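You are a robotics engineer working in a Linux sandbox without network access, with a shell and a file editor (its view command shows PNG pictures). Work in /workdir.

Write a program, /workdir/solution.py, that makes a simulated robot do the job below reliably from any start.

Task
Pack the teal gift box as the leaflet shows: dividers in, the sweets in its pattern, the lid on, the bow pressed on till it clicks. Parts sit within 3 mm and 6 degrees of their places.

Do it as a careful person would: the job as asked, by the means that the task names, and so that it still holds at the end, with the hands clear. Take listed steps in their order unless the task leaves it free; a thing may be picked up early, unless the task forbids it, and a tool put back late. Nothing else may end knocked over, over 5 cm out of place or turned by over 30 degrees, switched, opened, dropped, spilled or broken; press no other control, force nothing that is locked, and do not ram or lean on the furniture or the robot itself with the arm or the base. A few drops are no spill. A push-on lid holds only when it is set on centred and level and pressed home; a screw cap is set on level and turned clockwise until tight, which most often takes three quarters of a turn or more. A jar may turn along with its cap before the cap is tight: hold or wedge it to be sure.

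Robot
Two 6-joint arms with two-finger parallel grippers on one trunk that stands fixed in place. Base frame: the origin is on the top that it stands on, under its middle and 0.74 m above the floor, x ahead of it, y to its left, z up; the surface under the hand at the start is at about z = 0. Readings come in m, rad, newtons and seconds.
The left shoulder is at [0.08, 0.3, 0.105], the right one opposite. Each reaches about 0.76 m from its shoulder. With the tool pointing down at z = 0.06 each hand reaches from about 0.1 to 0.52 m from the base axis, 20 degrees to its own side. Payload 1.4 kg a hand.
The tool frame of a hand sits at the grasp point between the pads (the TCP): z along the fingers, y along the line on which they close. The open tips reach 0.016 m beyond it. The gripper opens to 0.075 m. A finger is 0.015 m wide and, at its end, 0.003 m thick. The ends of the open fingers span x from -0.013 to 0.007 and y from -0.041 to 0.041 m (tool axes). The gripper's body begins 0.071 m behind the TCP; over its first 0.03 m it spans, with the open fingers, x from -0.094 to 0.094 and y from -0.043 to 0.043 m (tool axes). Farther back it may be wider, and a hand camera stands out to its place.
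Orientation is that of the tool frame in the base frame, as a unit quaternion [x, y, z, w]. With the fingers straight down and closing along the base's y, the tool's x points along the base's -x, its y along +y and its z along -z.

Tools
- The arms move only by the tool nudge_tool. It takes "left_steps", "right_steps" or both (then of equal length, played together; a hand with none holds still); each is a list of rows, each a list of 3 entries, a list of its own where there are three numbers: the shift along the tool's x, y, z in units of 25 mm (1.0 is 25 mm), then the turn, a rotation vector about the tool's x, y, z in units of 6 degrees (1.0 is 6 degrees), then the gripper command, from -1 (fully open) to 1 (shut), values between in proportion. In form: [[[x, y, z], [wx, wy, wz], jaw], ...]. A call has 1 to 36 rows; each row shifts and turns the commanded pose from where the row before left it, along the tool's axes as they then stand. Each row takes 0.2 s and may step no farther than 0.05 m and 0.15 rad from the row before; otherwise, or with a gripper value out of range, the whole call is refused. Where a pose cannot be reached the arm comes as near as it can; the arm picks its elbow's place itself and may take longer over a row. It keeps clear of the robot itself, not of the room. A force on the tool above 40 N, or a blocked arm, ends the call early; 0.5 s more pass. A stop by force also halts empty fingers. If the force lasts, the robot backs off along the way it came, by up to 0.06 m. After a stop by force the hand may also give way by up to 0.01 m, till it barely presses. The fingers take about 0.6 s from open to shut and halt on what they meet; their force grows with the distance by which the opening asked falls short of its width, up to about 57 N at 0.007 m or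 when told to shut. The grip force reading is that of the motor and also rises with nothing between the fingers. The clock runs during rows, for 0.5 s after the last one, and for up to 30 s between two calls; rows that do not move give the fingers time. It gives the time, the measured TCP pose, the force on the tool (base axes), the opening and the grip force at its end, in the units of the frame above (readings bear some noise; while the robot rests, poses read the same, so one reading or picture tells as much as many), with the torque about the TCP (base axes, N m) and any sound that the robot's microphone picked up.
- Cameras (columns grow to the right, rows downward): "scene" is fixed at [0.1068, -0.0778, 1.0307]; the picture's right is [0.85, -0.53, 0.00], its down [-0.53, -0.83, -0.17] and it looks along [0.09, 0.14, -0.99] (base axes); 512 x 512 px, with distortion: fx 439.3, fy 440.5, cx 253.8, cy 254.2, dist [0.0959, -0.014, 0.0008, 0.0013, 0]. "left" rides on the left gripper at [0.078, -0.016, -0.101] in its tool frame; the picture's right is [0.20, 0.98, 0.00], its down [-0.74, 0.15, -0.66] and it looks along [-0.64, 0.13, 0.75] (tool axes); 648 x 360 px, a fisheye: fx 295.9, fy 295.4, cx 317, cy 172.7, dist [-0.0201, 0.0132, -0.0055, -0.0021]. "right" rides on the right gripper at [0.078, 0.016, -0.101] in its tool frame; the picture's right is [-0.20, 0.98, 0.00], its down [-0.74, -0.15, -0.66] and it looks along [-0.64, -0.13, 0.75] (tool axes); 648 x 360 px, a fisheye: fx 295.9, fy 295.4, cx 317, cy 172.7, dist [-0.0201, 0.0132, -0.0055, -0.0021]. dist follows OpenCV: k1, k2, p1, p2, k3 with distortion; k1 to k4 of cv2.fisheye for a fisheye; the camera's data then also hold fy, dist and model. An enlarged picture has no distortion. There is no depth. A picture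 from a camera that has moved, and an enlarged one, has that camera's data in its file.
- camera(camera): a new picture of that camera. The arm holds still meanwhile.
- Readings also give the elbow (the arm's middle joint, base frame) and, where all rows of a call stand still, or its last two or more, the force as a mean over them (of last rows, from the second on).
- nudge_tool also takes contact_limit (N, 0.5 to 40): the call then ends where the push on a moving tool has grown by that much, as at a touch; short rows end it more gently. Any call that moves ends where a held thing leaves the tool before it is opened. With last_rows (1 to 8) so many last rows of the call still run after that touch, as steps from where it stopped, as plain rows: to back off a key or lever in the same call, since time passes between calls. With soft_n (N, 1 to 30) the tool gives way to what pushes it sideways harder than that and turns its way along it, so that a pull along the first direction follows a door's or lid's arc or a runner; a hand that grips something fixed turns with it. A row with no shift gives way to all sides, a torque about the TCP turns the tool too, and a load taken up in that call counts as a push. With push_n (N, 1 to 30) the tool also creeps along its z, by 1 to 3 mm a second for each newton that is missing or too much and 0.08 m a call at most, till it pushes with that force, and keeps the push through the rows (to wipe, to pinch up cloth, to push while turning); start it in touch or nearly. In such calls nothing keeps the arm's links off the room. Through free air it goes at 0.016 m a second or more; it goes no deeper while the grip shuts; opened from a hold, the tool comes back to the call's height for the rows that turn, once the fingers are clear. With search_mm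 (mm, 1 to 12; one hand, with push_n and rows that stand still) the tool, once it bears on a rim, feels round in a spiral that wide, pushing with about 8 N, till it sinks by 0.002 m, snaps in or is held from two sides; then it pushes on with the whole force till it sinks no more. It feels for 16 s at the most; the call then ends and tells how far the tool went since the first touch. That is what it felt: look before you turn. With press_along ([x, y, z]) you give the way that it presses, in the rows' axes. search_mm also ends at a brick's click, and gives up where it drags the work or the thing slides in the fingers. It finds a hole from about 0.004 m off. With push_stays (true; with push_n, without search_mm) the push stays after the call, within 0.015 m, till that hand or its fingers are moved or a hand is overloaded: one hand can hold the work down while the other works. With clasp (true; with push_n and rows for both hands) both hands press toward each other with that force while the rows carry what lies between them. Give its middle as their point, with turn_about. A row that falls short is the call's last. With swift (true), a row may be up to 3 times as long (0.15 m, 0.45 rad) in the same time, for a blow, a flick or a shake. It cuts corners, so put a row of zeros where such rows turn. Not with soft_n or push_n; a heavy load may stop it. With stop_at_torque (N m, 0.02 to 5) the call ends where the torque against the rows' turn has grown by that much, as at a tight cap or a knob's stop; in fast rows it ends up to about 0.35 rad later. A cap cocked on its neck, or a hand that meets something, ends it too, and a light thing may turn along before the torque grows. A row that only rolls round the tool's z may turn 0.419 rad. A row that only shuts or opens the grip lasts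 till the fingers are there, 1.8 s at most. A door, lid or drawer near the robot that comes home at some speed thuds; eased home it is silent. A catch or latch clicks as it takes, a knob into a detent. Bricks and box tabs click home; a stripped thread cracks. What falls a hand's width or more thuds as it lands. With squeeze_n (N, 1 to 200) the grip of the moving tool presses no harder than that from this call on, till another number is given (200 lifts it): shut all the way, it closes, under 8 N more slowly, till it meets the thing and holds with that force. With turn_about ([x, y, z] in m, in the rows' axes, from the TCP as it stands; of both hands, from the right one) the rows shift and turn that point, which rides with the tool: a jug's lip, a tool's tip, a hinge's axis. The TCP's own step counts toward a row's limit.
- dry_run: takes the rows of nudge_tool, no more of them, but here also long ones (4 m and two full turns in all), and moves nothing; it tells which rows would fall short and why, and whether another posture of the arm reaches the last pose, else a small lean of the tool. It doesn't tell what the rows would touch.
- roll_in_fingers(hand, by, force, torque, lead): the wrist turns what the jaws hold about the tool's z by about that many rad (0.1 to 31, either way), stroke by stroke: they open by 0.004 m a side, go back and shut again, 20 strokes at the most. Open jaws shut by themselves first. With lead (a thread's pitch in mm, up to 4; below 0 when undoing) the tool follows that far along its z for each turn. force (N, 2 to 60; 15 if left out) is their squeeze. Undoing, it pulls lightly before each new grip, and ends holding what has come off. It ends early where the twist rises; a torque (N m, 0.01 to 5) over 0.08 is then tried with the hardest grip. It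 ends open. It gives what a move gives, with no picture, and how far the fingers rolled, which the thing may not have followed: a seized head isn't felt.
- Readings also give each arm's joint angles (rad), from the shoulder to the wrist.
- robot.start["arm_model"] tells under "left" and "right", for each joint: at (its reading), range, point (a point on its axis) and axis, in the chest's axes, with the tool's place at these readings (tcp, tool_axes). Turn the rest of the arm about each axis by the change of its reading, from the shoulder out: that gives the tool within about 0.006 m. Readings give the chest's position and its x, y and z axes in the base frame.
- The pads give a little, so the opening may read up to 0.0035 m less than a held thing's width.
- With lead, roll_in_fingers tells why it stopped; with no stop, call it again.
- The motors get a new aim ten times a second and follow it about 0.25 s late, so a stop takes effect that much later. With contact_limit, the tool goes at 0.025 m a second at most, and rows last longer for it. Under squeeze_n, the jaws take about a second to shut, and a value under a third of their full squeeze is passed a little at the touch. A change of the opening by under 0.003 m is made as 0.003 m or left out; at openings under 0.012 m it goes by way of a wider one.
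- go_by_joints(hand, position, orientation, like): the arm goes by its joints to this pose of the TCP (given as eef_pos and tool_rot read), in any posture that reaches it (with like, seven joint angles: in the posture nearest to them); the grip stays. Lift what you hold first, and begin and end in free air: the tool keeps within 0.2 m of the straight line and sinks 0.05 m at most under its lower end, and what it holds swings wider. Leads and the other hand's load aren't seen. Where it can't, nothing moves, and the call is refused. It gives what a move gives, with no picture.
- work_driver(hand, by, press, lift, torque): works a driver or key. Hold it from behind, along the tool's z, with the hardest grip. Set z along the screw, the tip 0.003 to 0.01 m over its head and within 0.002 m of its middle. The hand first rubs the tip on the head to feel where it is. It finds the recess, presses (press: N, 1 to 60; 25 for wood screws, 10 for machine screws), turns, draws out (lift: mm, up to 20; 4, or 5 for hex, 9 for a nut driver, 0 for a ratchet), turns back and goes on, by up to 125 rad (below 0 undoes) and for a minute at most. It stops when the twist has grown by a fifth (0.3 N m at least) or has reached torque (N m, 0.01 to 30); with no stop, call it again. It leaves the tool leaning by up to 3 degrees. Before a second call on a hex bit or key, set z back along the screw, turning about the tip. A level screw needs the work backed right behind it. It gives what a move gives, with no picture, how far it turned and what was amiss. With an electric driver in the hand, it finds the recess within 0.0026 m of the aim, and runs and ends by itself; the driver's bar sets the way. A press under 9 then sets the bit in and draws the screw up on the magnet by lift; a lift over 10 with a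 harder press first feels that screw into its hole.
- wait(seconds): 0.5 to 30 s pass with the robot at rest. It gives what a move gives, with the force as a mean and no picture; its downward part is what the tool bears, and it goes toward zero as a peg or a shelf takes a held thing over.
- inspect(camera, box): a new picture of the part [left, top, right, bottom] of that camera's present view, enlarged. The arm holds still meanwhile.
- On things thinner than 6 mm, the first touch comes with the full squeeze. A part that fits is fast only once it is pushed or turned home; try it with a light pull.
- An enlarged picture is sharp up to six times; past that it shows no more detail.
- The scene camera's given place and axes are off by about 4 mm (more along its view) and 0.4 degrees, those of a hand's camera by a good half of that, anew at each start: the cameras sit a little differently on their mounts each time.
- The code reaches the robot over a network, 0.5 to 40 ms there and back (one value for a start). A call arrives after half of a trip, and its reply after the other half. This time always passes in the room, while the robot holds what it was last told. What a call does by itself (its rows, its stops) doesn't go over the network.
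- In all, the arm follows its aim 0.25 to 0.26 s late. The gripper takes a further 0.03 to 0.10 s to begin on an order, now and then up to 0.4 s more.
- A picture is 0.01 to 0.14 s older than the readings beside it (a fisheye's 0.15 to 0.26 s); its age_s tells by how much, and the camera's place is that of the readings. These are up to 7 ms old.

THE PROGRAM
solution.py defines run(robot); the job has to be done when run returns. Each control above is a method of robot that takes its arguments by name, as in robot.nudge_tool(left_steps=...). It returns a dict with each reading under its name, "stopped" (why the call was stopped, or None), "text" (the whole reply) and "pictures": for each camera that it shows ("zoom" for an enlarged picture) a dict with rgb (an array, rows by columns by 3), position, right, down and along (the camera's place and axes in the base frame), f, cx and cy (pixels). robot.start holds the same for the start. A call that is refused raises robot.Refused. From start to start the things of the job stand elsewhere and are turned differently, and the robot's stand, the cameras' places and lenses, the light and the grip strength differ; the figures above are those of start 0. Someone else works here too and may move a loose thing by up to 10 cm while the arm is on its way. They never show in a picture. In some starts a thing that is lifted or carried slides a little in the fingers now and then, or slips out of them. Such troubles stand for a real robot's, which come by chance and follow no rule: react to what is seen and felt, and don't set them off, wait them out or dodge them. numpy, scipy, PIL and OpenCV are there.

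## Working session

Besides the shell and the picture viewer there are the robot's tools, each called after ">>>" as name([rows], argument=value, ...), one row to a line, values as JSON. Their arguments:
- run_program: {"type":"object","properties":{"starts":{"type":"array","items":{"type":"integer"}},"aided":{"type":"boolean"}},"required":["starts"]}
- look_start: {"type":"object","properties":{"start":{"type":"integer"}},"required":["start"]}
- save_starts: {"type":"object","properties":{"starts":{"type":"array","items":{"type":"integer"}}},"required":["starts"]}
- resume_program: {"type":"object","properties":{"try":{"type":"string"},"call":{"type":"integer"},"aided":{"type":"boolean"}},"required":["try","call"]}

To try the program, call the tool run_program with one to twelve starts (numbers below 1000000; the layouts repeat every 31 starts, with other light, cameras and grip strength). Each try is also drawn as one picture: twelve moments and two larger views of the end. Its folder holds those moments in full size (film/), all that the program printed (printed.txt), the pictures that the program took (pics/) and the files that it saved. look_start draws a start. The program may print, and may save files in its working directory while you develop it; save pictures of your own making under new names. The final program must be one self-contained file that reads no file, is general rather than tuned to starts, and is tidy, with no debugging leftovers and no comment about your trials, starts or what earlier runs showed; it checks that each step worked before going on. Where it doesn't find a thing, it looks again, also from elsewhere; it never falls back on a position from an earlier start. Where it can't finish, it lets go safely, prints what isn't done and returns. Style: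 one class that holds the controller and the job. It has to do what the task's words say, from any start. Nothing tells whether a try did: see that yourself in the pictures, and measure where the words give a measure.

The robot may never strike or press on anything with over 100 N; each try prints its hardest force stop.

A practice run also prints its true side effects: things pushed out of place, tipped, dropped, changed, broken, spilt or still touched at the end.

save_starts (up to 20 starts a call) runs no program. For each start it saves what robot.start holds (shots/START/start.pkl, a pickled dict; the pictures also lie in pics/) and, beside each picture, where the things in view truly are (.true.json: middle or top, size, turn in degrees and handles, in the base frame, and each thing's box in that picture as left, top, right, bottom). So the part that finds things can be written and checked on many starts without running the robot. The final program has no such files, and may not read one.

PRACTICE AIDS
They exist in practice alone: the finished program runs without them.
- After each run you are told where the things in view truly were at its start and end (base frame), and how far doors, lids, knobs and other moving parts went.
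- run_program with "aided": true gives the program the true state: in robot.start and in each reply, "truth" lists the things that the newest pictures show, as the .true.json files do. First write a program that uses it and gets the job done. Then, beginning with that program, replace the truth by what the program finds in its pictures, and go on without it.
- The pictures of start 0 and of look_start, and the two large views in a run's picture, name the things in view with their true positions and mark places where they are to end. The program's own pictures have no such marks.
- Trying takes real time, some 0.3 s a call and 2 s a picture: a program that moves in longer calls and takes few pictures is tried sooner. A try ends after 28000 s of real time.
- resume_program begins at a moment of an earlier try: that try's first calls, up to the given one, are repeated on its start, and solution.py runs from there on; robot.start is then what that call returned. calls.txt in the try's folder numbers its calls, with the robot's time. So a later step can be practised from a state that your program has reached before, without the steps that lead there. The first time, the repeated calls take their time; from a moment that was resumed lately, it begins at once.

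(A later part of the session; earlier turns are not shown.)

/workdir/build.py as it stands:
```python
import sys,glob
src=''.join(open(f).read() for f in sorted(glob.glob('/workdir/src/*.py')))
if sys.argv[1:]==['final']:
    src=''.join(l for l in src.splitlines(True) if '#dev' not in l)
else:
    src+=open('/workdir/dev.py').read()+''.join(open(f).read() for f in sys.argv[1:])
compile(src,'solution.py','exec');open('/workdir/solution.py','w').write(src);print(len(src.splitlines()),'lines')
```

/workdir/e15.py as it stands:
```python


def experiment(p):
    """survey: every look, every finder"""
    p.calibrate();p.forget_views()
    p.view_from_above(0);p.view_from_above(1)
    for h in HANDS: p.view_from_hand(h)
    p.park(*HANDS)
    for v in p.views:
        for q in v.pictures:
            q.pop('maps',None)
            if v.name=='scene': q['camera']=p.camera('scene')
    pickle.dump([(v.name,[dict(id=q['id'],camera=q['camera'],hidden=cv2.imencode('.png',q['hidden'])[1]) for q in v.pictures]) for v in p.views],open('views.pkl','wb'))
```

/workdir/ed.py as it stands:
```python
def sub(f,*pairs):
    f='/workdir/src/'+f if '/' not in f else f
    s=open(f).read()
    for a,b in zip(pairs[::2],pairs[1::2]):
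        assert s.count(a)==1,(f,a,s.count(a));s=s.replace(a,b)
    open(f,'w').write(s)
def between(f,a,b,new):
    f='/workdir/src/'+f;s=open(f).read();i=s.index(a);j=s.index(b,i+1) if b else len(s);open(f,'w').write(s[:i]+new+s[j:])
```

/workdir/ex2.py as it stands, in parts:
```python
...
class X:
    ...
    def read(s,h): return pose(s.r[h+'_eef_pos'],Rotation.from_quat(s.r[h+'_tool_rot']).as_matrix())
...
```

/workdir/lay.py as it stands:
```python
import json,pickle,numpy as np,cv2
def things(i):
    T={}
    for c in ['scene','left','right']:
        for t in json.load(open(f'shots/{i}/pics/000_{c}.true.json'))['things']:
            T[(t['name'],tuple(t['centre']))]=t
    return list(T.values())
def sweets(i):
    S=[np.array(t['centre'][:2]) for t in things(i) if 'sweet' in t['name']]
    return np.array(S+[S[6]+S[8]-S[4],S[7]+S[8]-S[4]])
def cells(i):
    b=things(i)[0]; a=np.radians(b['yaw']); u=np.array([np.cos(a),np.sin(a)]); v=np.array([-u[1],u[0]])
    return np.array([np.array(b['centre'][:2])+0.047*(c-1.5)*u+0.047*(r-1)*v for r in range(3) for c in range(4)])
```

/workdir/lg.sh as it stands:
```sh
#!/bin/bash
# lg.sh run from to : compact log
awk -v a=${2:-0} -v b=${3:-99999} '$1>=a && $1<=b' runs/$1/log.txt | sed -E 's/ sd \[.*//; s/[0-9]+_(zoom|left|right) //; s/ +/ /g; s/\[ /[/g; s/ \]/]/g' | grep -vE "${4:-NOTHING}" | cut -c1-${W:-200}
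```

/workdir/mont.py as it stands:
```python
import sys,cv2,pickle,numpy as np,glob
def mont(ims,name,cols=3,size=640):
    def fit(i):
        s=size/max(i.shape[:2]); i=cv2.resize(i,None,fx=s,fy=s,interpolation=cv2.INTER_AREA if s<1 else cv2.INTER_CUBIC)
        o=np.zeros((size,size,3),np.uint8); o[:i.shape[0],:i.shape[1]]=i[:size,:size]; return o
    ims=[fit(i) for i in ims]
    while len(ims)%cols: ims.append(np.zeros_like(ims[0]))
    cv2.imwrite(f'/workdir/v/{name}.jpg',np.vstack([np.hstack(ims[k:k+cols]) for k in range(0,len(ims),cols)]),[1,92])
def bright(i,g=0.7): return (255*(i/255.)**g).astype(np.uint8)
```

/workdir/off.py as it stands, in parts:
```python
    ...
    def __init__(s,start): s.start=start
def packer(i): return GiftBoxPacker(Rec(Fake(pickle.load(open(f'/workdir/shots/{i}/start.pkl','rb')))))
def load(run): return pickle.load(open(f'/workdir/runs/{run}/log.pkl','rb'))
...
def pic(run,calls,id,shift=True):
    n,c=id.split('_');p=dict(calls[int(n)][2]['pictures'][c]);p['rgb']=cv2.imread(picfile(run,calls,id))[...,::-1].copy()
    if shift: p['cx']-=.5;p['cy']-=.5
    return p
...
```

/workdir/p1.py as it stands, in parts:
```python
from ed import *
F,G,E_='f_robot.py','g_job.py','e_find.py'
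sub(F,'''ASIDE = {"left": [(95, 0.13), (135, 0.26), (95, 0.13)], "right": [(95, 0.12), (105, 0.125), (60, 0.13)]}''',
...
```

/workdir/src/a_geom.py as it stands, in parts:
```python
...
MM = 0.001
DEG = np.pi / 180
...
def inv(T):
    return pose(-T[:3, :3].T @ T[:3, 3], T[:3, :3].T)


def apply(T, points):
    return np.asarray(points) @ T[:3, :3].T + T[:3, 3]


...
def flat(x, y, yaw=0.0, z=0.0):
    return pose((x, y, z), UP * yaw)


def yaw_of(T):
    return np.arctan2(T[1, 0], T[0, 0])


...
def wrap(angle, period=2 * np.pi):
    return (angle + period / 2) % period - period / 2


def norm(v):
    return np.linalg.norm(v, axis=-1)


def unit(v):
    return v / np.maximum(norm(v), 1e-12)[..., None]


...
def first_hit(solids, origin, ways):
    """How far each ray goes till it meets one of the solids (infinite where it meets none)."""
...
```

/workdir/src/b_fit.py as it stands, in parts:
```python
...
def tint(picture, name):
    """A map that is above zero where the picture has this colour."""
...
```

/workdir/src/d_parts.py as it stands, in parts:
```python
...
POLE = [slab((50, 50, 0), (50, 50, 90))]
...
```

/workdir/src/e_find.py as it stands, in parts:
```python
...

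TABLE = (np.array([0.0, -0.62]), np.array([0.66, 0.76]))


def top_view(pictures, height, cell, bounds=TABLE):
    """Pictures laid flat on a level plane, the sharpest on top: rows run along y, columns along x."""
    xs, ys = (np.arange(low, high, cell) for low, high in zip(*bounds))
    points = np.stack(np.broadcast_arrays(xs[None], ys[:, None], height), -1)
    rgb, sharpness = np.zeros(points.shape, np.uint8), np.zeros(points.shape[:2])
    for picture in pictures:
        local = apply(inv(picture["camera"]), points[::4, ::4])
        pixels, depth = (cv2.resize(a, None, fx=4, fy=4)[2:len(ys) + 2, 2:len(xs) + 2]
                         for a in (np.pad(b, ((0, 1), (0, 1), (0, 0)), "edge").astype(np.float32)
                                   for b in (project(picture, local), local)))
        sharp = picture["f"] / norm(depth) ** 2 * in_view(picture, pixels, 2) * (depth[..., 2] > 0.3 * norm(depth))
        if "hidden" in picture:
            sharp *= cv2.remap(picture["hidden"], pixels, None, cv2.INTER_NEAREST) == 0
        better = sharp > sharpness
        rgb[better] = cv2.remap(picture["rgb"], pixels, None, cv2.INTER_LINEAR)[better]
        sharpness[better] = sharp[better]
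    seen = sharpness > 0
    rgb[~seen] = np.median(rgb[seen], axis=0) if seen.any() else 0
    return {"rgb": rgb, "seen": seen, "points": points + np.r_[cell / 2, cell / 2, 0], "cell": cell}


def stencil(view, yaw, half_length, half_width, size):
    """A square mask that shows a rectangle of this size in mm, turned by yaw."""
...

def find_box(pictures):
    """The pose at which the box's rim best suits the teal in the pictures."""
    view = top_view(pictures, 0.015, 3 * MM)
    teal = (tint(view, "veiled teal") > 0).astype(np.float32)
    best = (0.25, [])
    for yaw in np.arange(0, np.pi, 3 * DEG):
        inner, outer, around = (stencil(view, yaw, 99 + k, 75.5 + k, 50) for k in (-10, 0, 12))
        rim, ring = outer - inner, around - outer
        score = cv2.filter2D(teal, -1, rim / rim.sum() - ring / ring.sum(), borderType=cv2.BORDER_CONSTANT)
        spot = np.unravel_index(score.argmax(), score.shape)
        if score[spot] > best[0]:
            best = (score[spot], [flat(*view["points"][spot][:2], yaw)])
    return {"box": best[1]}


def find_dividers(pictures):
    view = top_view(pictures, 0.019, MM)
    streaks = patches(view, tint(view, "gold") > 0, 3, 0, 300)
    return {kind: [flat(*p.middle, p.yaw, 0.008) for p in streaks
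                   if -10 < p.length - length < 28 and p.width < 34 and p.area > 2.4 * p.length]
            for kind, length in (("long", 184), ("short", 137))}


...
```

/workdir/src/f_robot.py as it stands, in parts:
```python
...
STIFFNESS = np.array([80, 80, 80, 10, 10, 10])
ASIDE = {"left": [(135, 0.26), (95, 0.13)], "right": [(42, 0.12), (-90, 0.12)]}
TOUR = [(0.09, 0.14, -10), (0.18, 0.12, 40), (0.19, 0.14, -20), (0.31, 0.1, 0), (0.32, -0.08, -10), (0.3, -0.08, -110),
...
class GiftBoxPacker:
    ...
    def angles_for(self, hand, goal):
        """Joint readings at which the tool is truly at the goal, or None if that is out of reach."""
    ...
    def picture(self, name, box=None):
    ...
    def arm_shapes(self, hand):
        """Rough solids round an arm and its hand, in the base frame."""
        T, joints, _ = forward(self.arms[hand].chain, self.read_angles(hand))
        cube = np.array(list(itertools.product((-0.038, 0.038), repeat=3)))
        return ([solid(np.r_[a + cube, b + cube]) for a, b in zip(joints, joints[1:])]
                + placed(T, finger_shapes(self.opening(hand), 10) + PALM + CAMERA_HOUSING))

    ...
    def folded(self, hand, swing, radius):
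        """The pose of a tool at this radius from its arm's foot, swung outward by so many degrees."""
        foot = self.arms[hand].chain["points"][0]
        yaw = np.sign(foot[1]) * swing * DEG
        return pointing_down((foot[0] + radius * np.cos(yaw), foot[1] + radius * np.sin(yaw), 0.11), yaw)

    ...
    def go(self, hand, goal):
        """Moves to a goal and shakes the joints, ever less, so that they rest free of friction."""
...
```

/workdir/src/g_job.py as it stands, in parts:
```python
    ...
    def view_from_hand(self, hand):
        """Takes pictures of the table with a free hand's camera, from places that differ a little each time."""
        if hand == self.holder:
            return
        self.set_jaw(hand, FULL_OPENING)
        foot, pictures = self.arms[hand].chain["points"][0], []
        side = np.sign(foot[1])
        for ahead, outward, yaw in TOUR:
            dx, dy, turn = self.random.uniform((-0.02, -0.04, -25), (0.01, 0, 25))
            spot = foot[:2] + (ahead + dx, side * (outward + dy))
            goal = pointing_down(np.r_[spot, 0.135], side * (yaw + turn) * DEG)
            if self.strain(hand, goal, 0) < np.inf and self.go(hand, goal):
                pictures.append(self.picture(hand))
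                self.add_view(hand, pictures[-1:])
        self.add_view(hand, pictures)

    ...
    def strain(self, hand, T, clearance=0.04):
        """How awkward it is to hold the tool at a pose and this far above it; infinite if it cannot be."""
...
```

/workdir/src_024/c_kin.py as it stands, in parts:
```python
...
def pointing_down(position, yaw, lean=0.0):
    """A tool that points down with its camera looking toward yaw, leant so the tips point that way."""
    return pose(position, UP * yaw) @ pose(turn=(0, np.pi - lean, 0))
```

```bash
cd /workdir
cat > t53.py <<'E'
exec(open('off.py').read())
import os
from lay import sweets
def views(run):
    calls=load(run)[0];V=[]
    for name,ps in pickle.load(open(f'runs/{run}/views.pkl','rb')):
        V.append((name,[dict(pic(run,calls,q['id']),camera=q['camera'],hidden=cv2.imdecode(q['hidden'],0)) for q in ps]))
    return V,calls
if __name__=='__main__':
  for s in sys.argv[1:]:
    run='031_start'+s;V,calls=views(run);tr=calls[0][2]['truth']
    want={k:np.array([t['centre'][:2] for t in tr if k in t['name']]) for k in('box','long','short')}
    S=sweets(int(s)%31);want.update(chocolate=S[:4],coconut=S[4:8],pink=S[8:])
    print(s,np.round(calls[0][2]['pictures']['scene']['position'],1),[len(ps) for n,ps in V if len(ps)>1])
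    R=[{k:v for f in(find_box,find_dividers,find_sweets,find_lid,find_bow) for k,v in f(ps).items()} for n,ps in V]
    for label,sel in (('scene',lambda n:n=='scene'),('hands',lambda n:n!='scene')):
        out=[]
        for k in R[0]:
            F=[]
            for (n,ps),r in zip(V,R):
                if sel(n):
                    for T in r[k]:
                        if all(norm(T[:2,3]-f)>.018 for f in F): F.append(T[:2,3])
            F=np.array(F).reshape(-1,2)
            if k in want:
                d=norm(F[:,None]-want[k]);hit=(d<.02).any(0).sum();false=F[(d>=.02).all(1)];worst=d.min(1)[d.min(1)<.02].max(initial=0)
                if hit<len(want[k]) or len(false) or worst>.009 or len(F)>len(want[k]): out.append('%s %d/%d(%d) e%.0f %s'%(k,hit,len(want[k]),len(F),worst*1e3,(false*1e3).round().astype(int).tolist() or ''))
            else: out.append('%s %s'%(k,(F*1e3).round().astype(int).tolist()))
        print('  ',label,'; '.join(out))
E
python t53.py 143 142 145 138 148 126 144 121; W=170 ./lg.sh 031_start126 0 999 'fit '; grep -h stopped runs/031*/log.txt | cut -c1-200
```

```text
143 [-0.2  0.2  1.5] [12, 8, 10]
   scene short 3/3(3) e10 ; chocolate 4/4(4) e10 ; coconut 4/4(4) e11 ; pink 4/4(4) e10 ; lid [[464, 321]]; bow [[460, 543]]
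   hands box 1/1(4) e11 [[272, 309], [244, 294], [560, -411]]; long 2/2(2) e14 ; short 3/3(6) e8 [[245, 579], [343, 553], [312, 561]]; chocolate 4/4(7) e12 [[110, 279], [81, 240], [40, 468]]; coconut 4/4(4) e16 ; pink 4/4(4) e13 ; lid [[466, 323]]; bow [[460, 546]]
142 [0.1 1.  0.7] [14, 8, 10]
   scene box 1/1(1) e10 ; chocolate 0/4(0) e0 ; coconut 3/4(3) e7 ; lid [[463, 281]]; bow [[490, 521]]
   hands box 1/1(6) e10 [[266, 294], [226, 198], [562, -408], [239, 243]]; long 1/2(1) e9 ; chocolate 4/4(11) e15 [[107, -112], [88, -150], [315, -139], [72, 250], [295, -373], [30, 482]]; coconut 4/4(6) e13 [[373, -114]]; pink 4/4(6) e8 [[433, -90], [412, -35]]; lid [[462, 291]]; bow [[497, 525]]
145 [-0.3  0.9  1.4] [14, 8, 10]
   scene long 1/2(1) e2 ; lid [[412, -51]]; bow [[506, 146]]
   hands box 1/1(6) e17 [[406, 675], [248, 15], [200, -60], [184, -102]]; short 3/3(6) e19 [[209, 237], [303, 202]]; chocolate 3/4(14) e19 [[51, 606], [555, 605], [471, 672], [295, 274], [565, 578], [441, 601], [380, 674], [98, -137], [289, -250], [459, 501]]; coconut 4/4(5) e19 ; pink 4/4(6) e19 [[391, -199]]; lid [[413, -47], [398, -61]]; bow [[503, 154]]
138 [-0.1  0.1  1.1] [14, 10, 10]
   scene long 0/2(0) e0 ; coconut 4/4(5) e4 [[576, 366]]; lid [[469, 271]]; bow [[376, 508]]
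   hands box 1/1(6) e17 [[262, 303], [250, 255], [562, -411], [272, 237]]; short 3/3(6) e14 [[120, 488], [154, 484]]; chocolate 4/4(6) e8 [[73, 246], [89, -175]]; coconut 4/4(4) e10 ; pink 4/4(4) e10 ; lid []; bow [[379, 512]]
148 [0.1 0.1 1.1] [14, 10, 8]
   scene long 1/2(1) e2 ; chocolate 4/4(4) e10 ; coconut 4/4(5) e10 [[588, 258]]; pink 4/4(4) e11 ; lid [[423, 200]]; bow [[408, 475]]
   hands box 1/1(5) e7 [[220, 237], [250, 171], [230, 183], [562, -501]]; long 1/2(1) e14 ; short 3/3(4) e14 ; chocolate 4/4(8) e9 [[78, 346], [112, 281], [424, -79], [82, 240]]; coconut 4/4(4) e11 ; pink 4/4(4) e13 ; lid [[420, 208]]; bow [[406, 482], [399, 464]]
126 [ 0.1 -0.7  0.7] [14, 10, 10]
   scene box 1/1(1) e13 ; lid [[429, 33]]; bow [[170, 246]]
   hands box 1/1(5) e18 [[332, 108], [182, 45], [212, 51]]; long 2/2(2) e10 ; short 3/3(3) e18 ; chocolate 3/4(9) e17 [[576, 676], [122, -112], [102, -150], [309, -242], [298, -185], [546, 617]]; coconut 4/4(6) e17 [[355, -172]]; pink 4/4(4) e11 ; lid [[428, 27]]; bow [[169, 242]]
144 [-0.2  0.3  1.3] [14, 10, 10]
   scene lid [[474, 87]]; bow []
   hands box 1/1(5) e15 [[239, 189], [218, 144], [250, 141]]; long 1/2(1) e17 ; short 1/3(4) e14 [[368, 393], [401, 399], [304, 358]]; chocolate 4/4(10) e10 [[68, 138], [95, 94], [413, 312], [473, 732], [98, -143], [564, 638]]; coconut 4/4(4) e16 ; pink 4/4(4) e16 ; lid [[467, 96]]; bow [[164, 341]]
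121 [-0.1  0.5  0.8] [12, 8, 6]
   scene box 1/1(1) e16 ; long 0/2(0) e0 ; short 1/3(1) e8 ; chocolate 3/4(4) e16 [[265, 109]]; coconut 2/4(3) e19 [[582, -127]]; pink 3/4(4) e19 [[348, -470]]; lid [[485, -209]]; bow [[432, 198]]
   hands box 1/1(6) e16 [[284, -36], [292, -60], [236, -39], [239, -72], [260, -96]]; long 2/2(2) e9 ; short 3/3(4) e13 ; chocolate 2/4(5) e19 [[60, 553], [154, 150], [258, 106]]; coconut 4/4(4) e18 ; pink 3/4(4) e18 [[345, -466]]; lid [[485, -199]]; bow [[431, 200]]
0 t0 search name=box looks=0 found=[]
9 t10 search name=box looks=1 found=[[214.0, 87.0]]
34 t87 search name=box looks=0 found=[]
43 t98 search name=box looks=1 found=[[239.0, 66.0]]
44 t98 calibrated sighted=6 shift=[23.4 -23.4 -0.2 0. -0. 90.]
44 t98 search name=box looks=0 found=[]
51 t98 search name=box looks=1 found=[[214.0, 87.0]]
76 t177 search name=box looks=0 found=[]
85 t187 search name=box looks=1 found=[[239.0, 66.0]]
86 t187 calibrated sighted=6 shift=[23.4 -23.4 -0.2 0. -0.1 90.]
86 t187 search name=box looks=0 found=[]
93 t187 search name=box looks=1 found=[[214.0, 87.0]]
118 t266 search name=box looks=0 found=[]
127 t277 search name=box looks=1 found=[[239.0, 66.0]]
128 t277 calibrated sighted=6 shift=[23.5 -23.3 -0.3 0.1 -0.1 90.1]
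128 t277 search name=box looks=0 found=[]
135 t277 search name=box looks=1 found=[[214.0, 87.0]]
160 t356 search name=box looks=0 found=[]
169 t367 search name=box looks=1 found=[[239.0, 66.0]]
170 t367 calibrated sighted=6 shift=[23.5 -23.3 -0.2 0. -0. 90.]
```

```bash
cd /workdir; cat > t54.py <<'E'
__name__='x'
exec(open('t53.py').read())
ims=[]
for s in sys.argv[1:]:
    V,calls=views('031_start'+s);v=top_view(V[0][1],.019,MM);im=v['rgb'][...,::-1].copy();im[~v['seen']]=(255,0,255)
    im=bright(np.ascontiguousarray(im.transpose(1,0,2)[::-1,::-1]));cv2.putText(im,s,(5,30),0,1,(255,255,255),2);ims.append(cv2.resize(im,None,fx=.65,fy=.65,interpolation=cv2.INTER_AREA))
cv2.imwrite('v/a.jpg',np.vstack([np.hstack(ims[i:i+2]) for i in range(0,len(ims),2)]))
E
python t54.py 126 138 148 144 121 142
```

```text
(no output)
```

View /workdir/v/a.jpg

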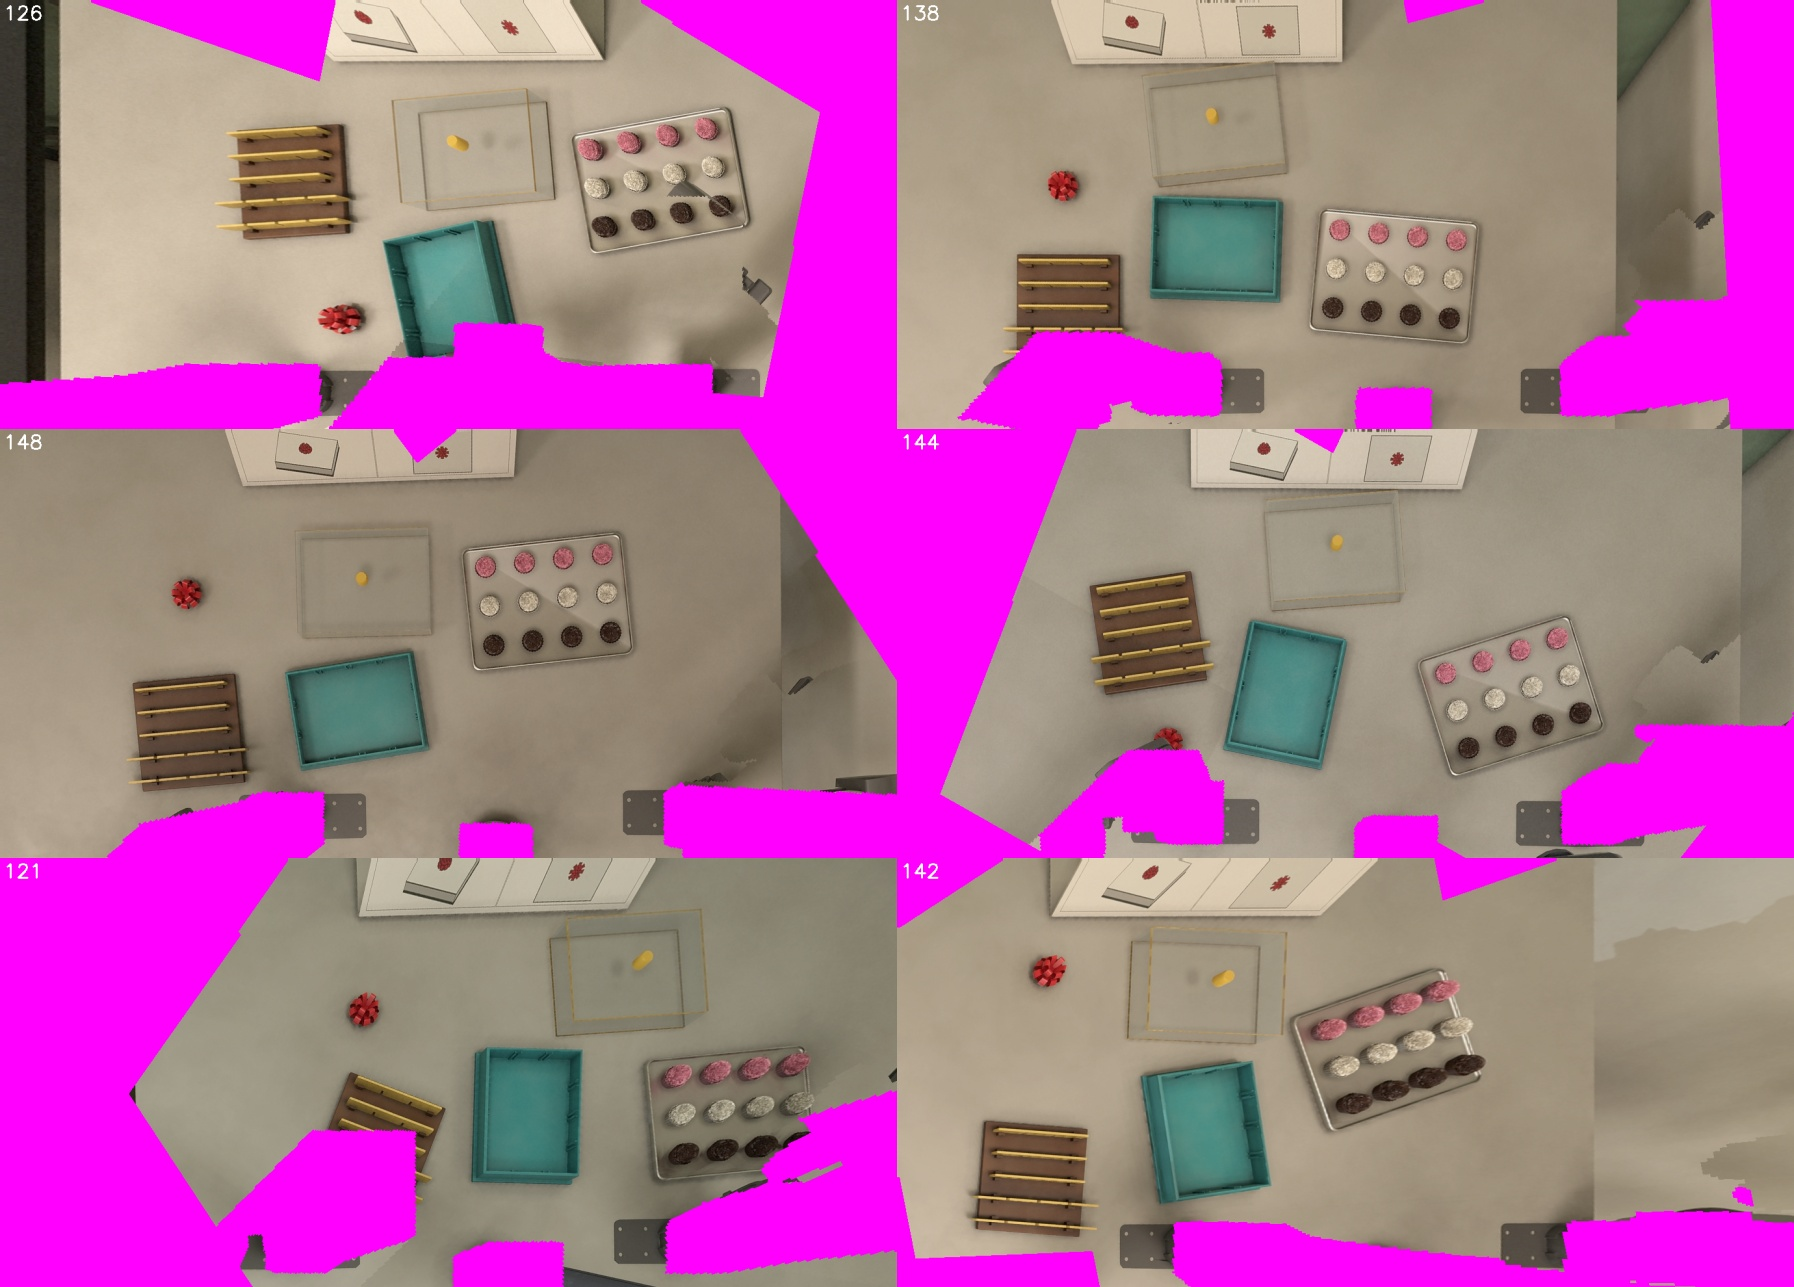

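```bash
cd /workdir; cat > t.py <<'E'
from ed import *
between('e_find.py','def find_box(','def find_dividers','''def find_box(pictures):
    """The pose at which the box's rim best suits the teal in the pictures, at its foot and at its top."""
    views = [top_view(pictures, height, 3 * MM) for height in (0.002, 0.026)]
    low, high = ((tint(view, "veiled teal") > 0).astype(np.float32) for view in views)
    best = (0.5, [])
    for yaw in np.arange(0, np.pi, 3 * DEG):
        inner, outer, around = (stencil(views[0], yaw, 99 + k, 75.5 + k, 50) for k in (-10, 0, 12))
        rim, ring = (cv2.filter2D(teal, -1, mask / mask.sum(), borderType=cv2.BORDER_CONSTANT)
                     for teal, mask in (((low + high) / 2, outer - inner), (low * high, around - outer)))
        spot = np.unravel_index((rim - ring).argmax(), rim.shape)
        if rim[spot] - ring[spot] > best[0]:
            best = (rim[spot] - ring[spot], [flat(*views[0]["points"][spot][:2], yaw)])
    find_box.score = best[0]  #dev
    return {"box": best[1]}


''')
sub('e_find.py','''        if "hidden" in picture:
            sharp *= cv2.remap(picture["hidden"], pixels, None, cv2.INTER_NEAREST) == 0
''','''        sharp *= cv2.remap(picture["hidden"], pixels, None, cv2.INTER_NEAREST) == 0
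        if picture.get("model") == "fisheye":
            sharp *= norm(depth) < HAND_SIGHT
''','np.array([0.66, 0.76]))\n','np.array([0.66, 0.76]))\nHAND_SIGHT = 0.36\n')
E
python t.py; python build.py; cat > t53.py <<'E'
exec(open('off.py').read())
import os
from lay import sweets
def views(run):
    calls,notes,_=load(run);V=[]
    B=[k['box'] for n,t,k in notes if t=='fit' and k['colour']=='teal' and k['fit']['share']>.6][-2]
    for name,ps in pickle.load(open(f'runs/{run}/views.pkl','rb')):
        V.append((name,[dict(pic(run,calls,q['id']),camera=q['camera'],hidden=cv2.imdecode(q['hidden'],0)) for q in ps]))
    b=calls[0][2]['truth'][0];Bt=flat(*b['centre'][:2],yaw_of(B)+wrap(b['yaw']*DEG-yaw_of(B),np.pi))
    views.fix=B@inv(Bt)
    return V,calls
if __name__=='__main__':
  for s in sys.argv[1:]:
    run=glob.glob('runs/03[1-9]_start'+s)[-1][5:];V,calls=views(run);tr=calls[0][2]['truth']
    want={k:np.array([t['centre'][:2] for t in tr if k in t['name']]) for k in('box','long','short')}
    S=sweets(int(s)%31);want.update(chocolate=S[:4],coconut=S[4:8],pink=S[8:])
    want={k:apply(views.fix,np.c_[v,np.zeros(len(v))])[:,:2] for k,v in want.items()}
    R=[];sc=[]
    for n,ps in V:
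        R.append({k:v for f in(find_box,find_dividers,find_sweets,find_lid,find_bow) for k,v in f(ps).items()})
        if R[-1]['box']: sc.append('%s%d %.2f e%.0f/%.0f'%(n[0],len(ps),find_box.score,norm(R[-1]['box'][0][:2,3]-want['box'][0])*1e3,wrap(yaw_of(R[-1]['box'][0])-tr[0]['yaw']*DEG,np.pi)/DEG))
    print(s,np.round(calls[0][2]['pictures']['scene']['position'],1),', '.join(sc))
    for label,sel in (('scene',lambda n:n=='scene'),('hands',lambda n:n!='scene')):
        out=[]
        for k in list(R[0])[1:]:
            F=[]
            for (n,ps),r in zip(V,R):
                if sel(n):
                    for T in r[k]:
                        if all(norm(T[:2,3]-f)>.018 for f in F): F.append(T[:2,3])
            F=np.array(F).reshape(-1,2)
            if k in want:
                d=norm(F[:,None]-want[k]);hit=(d<.02).any(0).sum();false=F[(d>=.02).all(1)];worst=d.min(1)[d.min(1)<.02].max(initial=0)
                if hit<len(want[k]) or len(false) or worst>.012 or len(F)>len(want[k]): out.append('%s %d/%d(%d) e%.0f %s'%(k[:5],hit,len(want[k]),len(F),worst*1e3,str((false*1e2).round().astype(int).tolist() or '').replace(' ','')))
            elif len(F)!=1: out.append('%s %s'%(k,(F*1e3).round().astype(int).tolist()))
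        print('  ',label,'; '.join(out))
E
python t53.py 143 142 145 138 148 126 144 121
```

```text
1824 lines
143 [-0.2  0.2  1.5] s12 0.83 e1/1, l1 0.71 e3/1, l1 0.77 e3/1, l1 0.53 e7/1, l8 0.78 e1/1
   scene 
   hands long 1/2(1) e0 ; choco 4/4(5) e6 [[12,28]]; cocon 4/4(4) e13 
142 [0.1 1.  0.7] s14 0.89 e4/1, l1 0.56 e5/1, l1 0.51 e2/1, l1 0.56 e2/1, l1 0.68 e7/1, l8 0.68 e2/1
   scene choco 0/4(0) e0 ; cocon 3/4(3) e9 
   hands long 0/2(0) e0 ; short 2/3(2) e7 ; choco 4/4(6) e16 [[32,-14],[30,-37]]; pink 4/4(4) e18 ; lid []
145 [-0.3  0.9  1.4] s14 0.86 e3/1, l8 0.75 e8/1, r1 0.68 e20/1, r1 0.67 e4/1, r10 0.82 e4/1
   scene long 1/2(1) e2 
   hands short 3/3(4) e16 [[21,24]]; choco 4/4(4) e20 ; cocon 4/4(4) e18 ; pink 4/4(4) e18 
138 [-0.1  0.1  1.1] s14 0.88 e3/-1, l1 0.65 e10/-1, l1 0.69 e3/-1, l1 0.59 e9/2, l10 0.77 e2/-1
   scene long 0/2(0) e0 ; cocon 4/4(5) e1 [[58,37]]
   hands long 1/2(1) e10 ; choco 4/4(5) e4 [[8,33]]; lid []
148 [0.1 0.1 1.1] s14 0.85 e3/0, l1 0.52 e48/-90, l1 0.57 e5/0, l1 0.54 e1/0, l1 0.85 e9/0, l10 0.65 e9/0
   scene long 1/2(1) e3 ; cocon 4/4(5) e4 [[59,26]]
   hands long 1/2(1) e14 ; short 3/3(3) e14 ; choco 4/4(6) e6 [[11,28],[8,34]]; pink 3/4(3) e4 
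126 [ 0.1 -0.7  0.7] s14 0.68 e5/0, l1 0.68 e6/0, l1 0.69 e5/0, l10 0.81 e3/0, r1 0.67 e7/0, r10 0.75 e7/0
   scene 
   hands short 3/3(3) e13 ; choco 3/4(4) e17 [[31,-24]]; cocon 4/4(4) e16 ; pink 3/4(3) e16 
144 [-0.2  0.3  1.3] s14 0.83 e7/-1, l1 0.69 e8/2, l1 0.52 e6/2, l1 0.70 e3/2, l10 0.73 e3/2
   scene long 2/2(2) e13 ; short 3/3(3) e14 ; bow []
   hands long 1/2(1) e9 ; short 3/3(4) e14 [[30,36]]; choco 4/4(5) e11 [[41,31]]
121 [-0.1  0.5  0.8] s12 0.86 e3/-1, l1 0.64 e8/-1, l1 0.63 e6/2, l8 0.86 e6/2, r1 0.72 e1/2, r1 0.51 e9/-1, r6 0.81 e5/-1
   scene long 0/2(0) e0 ; short 1/3(1) e4 ; choco 3/4(4) e3 [[26,11]]; cocon 2/4(3) e7 [[58,-13]]
   hands choco 2/4(4) e5 [[15,15],[26,10]]
```

```bash
cd /workdir; sed -i 's/best = (0.5, \[\])/best = (0.55, [])/' src/e_find.py; python build.py; cat > t54.py <<'E'
__name__='x'
exec(open('t53.py').read())
ims=[]
for s in sys.argv[1:]:
    V,calls=views(glob.glob('runs/03[1-9]_start'+s)[-1][5:]);v=top_view([ps[0] for n,ps in V if n!='scene' and len(ps)==1],.019,MM);im=v['rgb'][...,::-1].copy();im[~v['seen']]=(255,0,255)
    im=bright(np.ascontiguousarray(im.transpose(1,0,2)[::-1,::-1]));cv2.putText(im,s,(5,30),0,1,(255,255,255),2);ims.append(cv2.resize(im,None,fx=.65,fy=.65,interpolation=cv2.INTER_AREA))
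cv2.imwrite('v/a.jpg',np.vstack([np.hstack(ims[i:i+2]) for i in range(0,len(ims),2)]))
E
python t54.py 143 138 148 144 121 142
```

```text
1824 lines
```

View /workdir/v/a.jpg

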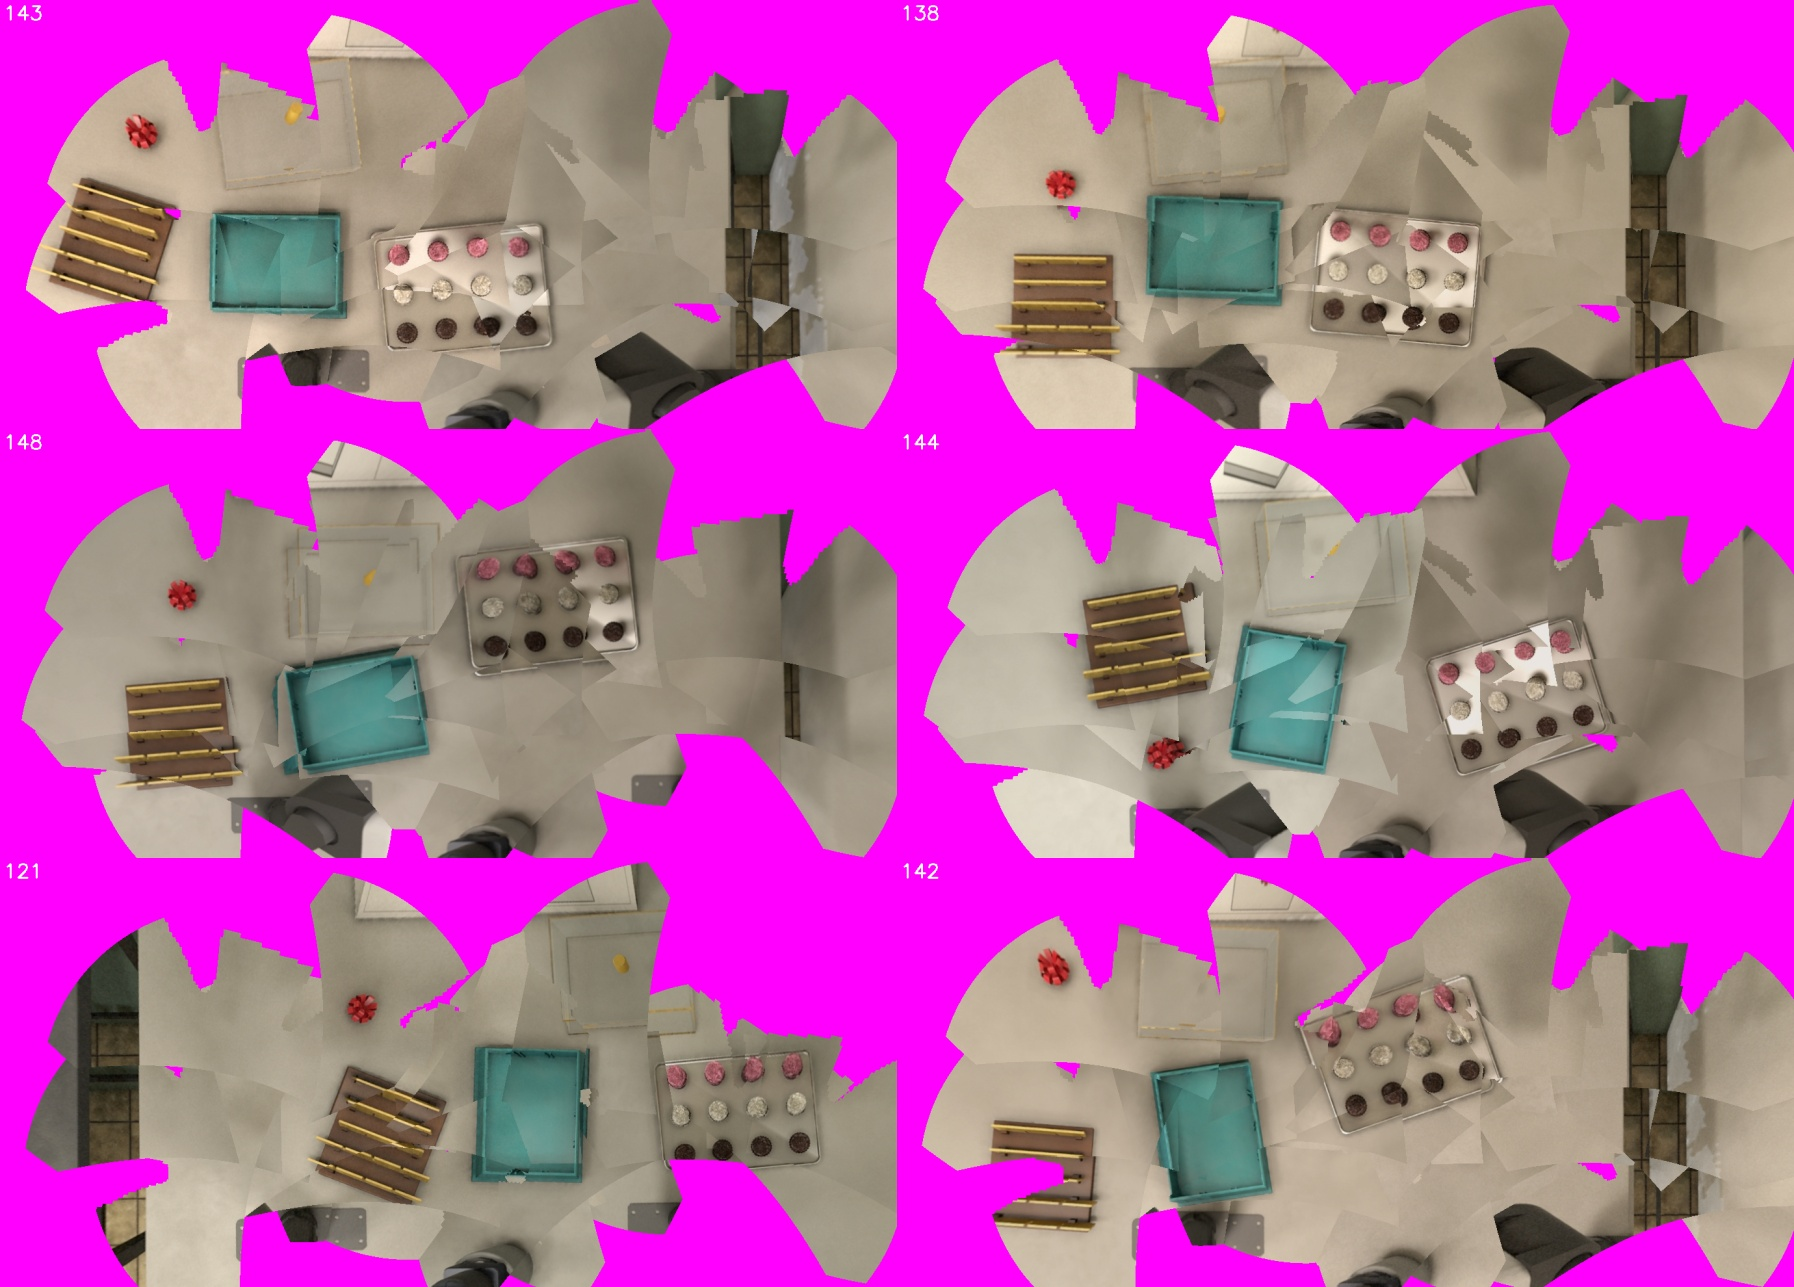

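```bash
cd /workdir; cat > t55.py <<'E'
exec(open('off.py').read())
from lay import things,sweets,cells
import os
p=packer(0)
cams=[np.array(pickle.load(open(f'shots/{i}/start.pkl','rb'))['pictures']['scene']['position']) for i in range(31)]
cams+=[np.array(json.load(open(glob.glob(f'{r}/pics/*scene.json')[0]))['position']) for r in glob.glob('runs/0[23]*') if glob.glob(f'{r}/pics/*scene.json')]
cams=np.unique(np.round(cams,2),axis=0);print(len(cams),(norm(cams[:,:2])>.55).mean().round(2))
items=[]
for i in range(31):
    for t in things(i):
        if 'divider' in t['name']:
            c=np.array(t['centre'][:2]);a=np.radians(t['yaw']);h=.1 if 'long' in t['name'] else .075
            items.append(np.c_[c+np.outer(np.linspace(-h,h,8),(np.cos(a),np.sin(a))),np.full(8,.02)])
    for s in sweets(i): items.append(np.r_[s,.02]+.024*np.array([(np.cos(a),np.sin(a),0) for a in np.arange(8)*np.pi/4]))
own=np.repeat(np.arange(31),17);P=np.array(items).reshape(-1,3)
def vis(hand,st):
    a=p.angles_for(hand,p.folded(hand,*st))
    if a is None: return None
    p.read_angles=lambda h:a
    S=p.arm_shapes(hand)+POLE;del p.read_angles
    return np.array([first_hit(S,c,unit(P-c))>norm(P-c) for c in cams])
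C={'left':[(135,.26),(95,.13),(-90,.12),(-60,.13),(0,.13),(42,.12),(-100,.14),(150,.2)],'right':[(42,.12),(-90,.12),(0,.13),(-45,.13),(-110,.14),(-150,.14)]}
V={(h,s):vis(h,s) for h in C for s in C[h]};print([k for k,v in V.items() if v is None])
def score(L):
    ok=np.any([V['left',l]&V['right',r] for l,r in L],0).reshape(len(cams),31,17,8).all(3)
    return round(ok[:,:,:5].all(2).mean(),3),round(ok[:,:,5:].all(2).mean(),3)
L=[((135,.26),(42,.12))];print(score(L),score(L+[((95,.13),(-90,.12))]))
opts=[(l,r) for l in C['left'] for r in C['right'] if V['left',l] is not None and V['right',r] is not None]
for _ in range(2):
    R=sorted(opts,key=lambda o:-sum(score(L+[o])));print([(o,tuple(map(float,score(L+[o])))) for o in R[:5]]);L.append(R[0])
E
python t55.py
```

```text
67 0.15
[('left', (150, 0.2))]
(np.float64(0.913), np.float64(0.668)) (np.float64(0.915), np.float64(0.911))
[(((0, 0.13), (-110, 0.14)), (0.935, 0.927)), (((42, 0.12), (-110, 0.14)), (0.919, 0.928)), (((-90, 0.12), (-110, 0.14)), (0.918, 0.928)), (((-60, 0.13), (-110, 0.14)), (0.919, 0.927)), (((0, 0.13), (-90, 0.12)), (0.935, 0.91))]
[(((-90, 0.12), (-90, 0.12)), (0.936, 0.939)), (((-100, 0.14), (-90, 0.12)), (0.936, 0.939)), (((135, 0.26), (-90, 0.12)), (0.935, 0.939)), (((95, 0.13), (-90, 0.12)), (0.935, 0.939)), (((-60, 0.13), (-90, 0.12)), (0.936, 0.938))]
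```

```bash
cd /workdir; cat > t.py <<'E'
from ed import *
sub('f_robot.py','[(135, 0.26), (95, 0.13)]','[(135, 0.26), (0, 0.13)]')
sub('g_job.py','''            dx, dy, turn = self.random.uniform((-0.02, -0.04, -25), (0.01, 0, 25))
            spot = foot[:2] + (ahead + dx, side * (outward + dy))
            goal = pointing_down(np.r_[spot, 0.135], side * (yaw + turn) * DEG)
            if self.strain(hand, goal, 0) < np.inf and self.go(hand, goal):
''','''            goals = (pointing_down((foot[0] + ahead + dx, foot[1] + side * (outward + dy), 0.135), side * (yaw + turn) * DEG)
                     for dx, dy, turn in self.random.uniform((-0.02, -0.03, -25), (0.01, 0, 25), (12, 3)))
            if self.go(hand, next((goal for goal in goals if self.strain(hand, goal, 0) < np.inf), None)):
''')
E
python t.py; python build.py; grep -n "plan kind=lid" runs/024_start76/log.txt | cut -c1-150; n=$(grep "plan kind=lid" runs/024_start76/log.txt | head -1 | cut -d' ' -f1); W=170 ./lg.sh 024_start76 $n 9999 'creep|settle' | head -50
```

```text
1823 lines
458:539 t898 plan kind=lid hand=left cost=3.488 grasp=[ 2.7 -0.7 56.6] [-176.5   23.2   15.4] source=[466. 271.   0.] [  0.   0. 180.] index=0
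481:570 t946 plan kind=lid hand=left cost=5.225 grasp=[ 0.  -0.  56.8] [-142.8  109.6    0. ] source=[379.5 278.5   0. ] [  0.   0. 180.] index=0
487:582 t977 plan kind=lid hand=left cost=7.225 grasp=[ 0.  -0.  56.8] [-166.3   68.9    0. ] source=[379.5 278.5   0. ] [  0.   0. 180.] index=0
493:594 t1003 plan kind=lid hand=left cost=9.225 grasp=[ 0.  -0.  56.8] [-178.5   23.5    0. ] source=[379.5 278.5   0. ] [  0.   0. 180.] index=0
500:606 t1028 plan kind=lid hand=left cost=11.372 grasp=[-0.  -0.  56.8] [-23.5 178.5   0. ] source=[379.5 278.5   0. ] [0. 0. 0.] index=0
508:621 t1059 plan kind=lid hand=left cost=13.372 grasp=[-0.  -0.  56.8] [-68.9 166.3   0. ] source=[379.5 278.5   0. ] [0. 0. 0.] index=0
539 t898 fit rough share 0.94 n 90 d [0.5 0.3 0.4] [-0. 0. 0.]
539 t898 flavour ok=True rgb=[177.9 77. 85.9 120.]
539 t898 check miss=[-0.4 0.5 0.2] tilt=0.031 est [-23.9 -46.5 5.2] true [-25.4 -46.9 20.]
539 t898 search name=lid looks=1 found=[[466.0, 271.0]]
539 t898 plan kind=lid hand=left cost=3.488 grasp=[2.7 -0.7 56.6] [-176.5 23.2 15.4] source=[466. 271. 0.] [0. 0. 180.] index=0
541 t906 fit gold share 0.97 n 68 d [2.2 0.5 -1.] [0.1 -0.1 0.1]
542 t906 fit trim share 0.94 n 1099 d [-0.2 0.1 0.1] [0.2 -0.1 0.]
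544 t912 fit gold share 1.00 n 63 d [0.2 0.4 -0.3] [-0. -0. 0.1]
545 t912 fit trim share 0.98 n 853 d [-0.2 -0.5 0.3] [-0.2 0. -0.]
547 t916 fit gold share 1.00 n 63 d [0.4 0.2 -0.3] [0. -0. 0.]
548 t916 fit trim share 0.97 n 874 d [-0.1 -0.2 0.1] [-0.1 -0.1 -0.1]
550 t920 fit gold share 0.97 n 59 d [-0. 0.5 -0.2] [0. -0. 0.]
551 t920 fit trim share 0.97 n 840 d [-0.2 -0.3 0.3] [-0.1 -0. -0.1]
553 t923 fit gold share 1.00 n 63 d [0.4 0.1 -0.3] [0. -0. 0.]
554 t923 fit trim share 0.96 n 849 d [-0.2 -0.2 0.3] [-0. 0.1 0.]
557 t927 down miss=[-0. -0.1 -1.3] part=[463.8 270.7 -0.1] [-0. 0. -84.1] F=[4.4, 0.5, 0.6]
558 t928 grip opening=16.6 F=59.0 held=[0.2 -0. 1.2] [0. 0.3 -0.]
560 t933 stopped why=stopped in row 10 (left hand): the held thing left the tool; the commanded pose is now the measured one text=['stopped in row 10 (left hand): the hel
560 t933 failed fetched=('left', 0)
562 t936 search name=lid looks=0 found=[]
570 t946 search name=lid looks=1 found=[[380.0, 278.0]]
570 t946 plan kind=lid hand=left cost=5.225 grasp=[0. -0. 56.8] [-142.8 109.6 0.] source=[379.5 278.5 0.] [0. 0. 180.] index=0
573 t962 fit gold share 0.33 n 23 d [2.8 12.9 0.9] [0.1 0. -0.]
574 t962 fit trim share 0.25 n 178 d [3.5 -4. -3.6] [-0.7 0.4 2.9]
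574 t962 failed fetched=None
574 t962 search name=lid looks=0 found=[]
582 t977 search name=lid looks=1 found=[[380.0, 278.0]]
582 t977 plan kind=lid hand=left cost=7.225 grasp=[0. -0. 56.8] [-166.3 68.9 0.] source=[379.5 278.5 0.] [0. 0. 180.] index=0
585 t991 fit gold share 0.28 n 19 d [-5.6 9.8 1.] [0.1 0.1 -0.]
586 t991 fit trim share 0.34 n 243 d [0.3 -1.1 -3.6] [-1.2 -0.8 -0.2]
586 t991 failed fetched=None
586 t991 search name=lid looks=0 found=[]
594 t1003 search name=lid looks=1 found=[[380.0, 278.0]]
594 t1003 plan kind=lid hand=left cost=9.225 grasp=[0. -0. 56.8] [-178.5 23.5 0.] source=[379.5 278.5 0.] [0. 0. 180.] index=0
597 t1017 fit gold share 0.32 n 22 d [-7.9 2.6 0.9] [0.1 0.1 -0.]
598 t1017 fit trim share 0.51 n 387 d [-2.3 -1.2 -6.] [-3.4 -1.6 -0.3]
598 t1017 surprise value=76.246
598 t1017 failed fetched=None
598 t1017 search name=lid looks=0 found=[]
606 t1028 search name=lid looks=1 found=[[380.0, 278.0]]
606 t1028 plan kind=lid hand=left cost=11.372 grasp=[-0. -0. 56.8] [-23.5 178.5 0.] source=[379.5 278.5 0.] [0. 0. 0.] index=0
609 t1042 fit gold share 0.36 n 25 d [4.1 4. 0.3] [0.2 0.1 0.]
610 t1042 fit trim share 0.40 n 283 d [1.2 1.6 -1.6] [2.2 -1.3 0.5]
612 t1048 fit gold share 0.31 n 20 d [-3. -0.5 0.2] [-0. 0.1 -0.]
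613 t1048 fit trim share 0.27 n 246 d [-1.8 -8.6 1.1] [-1.1 -0.7 1.1]
613 t1048 failed fetched=None
613 t1048 search name=lid looks=0 found=[]
621 t1059 search name=lid looks=1 found=[[380.0, 278.0]]
621 t1059 plan kind=lid hand=left cost=13.372 grasp=[-0. -0. 56.8] [-68.9 166.3 0.] source=[379.5 278.5 0.] [0. 0. 0.] index=0
624 t1073 fit gold share 0.35 n 24 d [4.1 10.7 0.7] [0.2 0. 0.]
```

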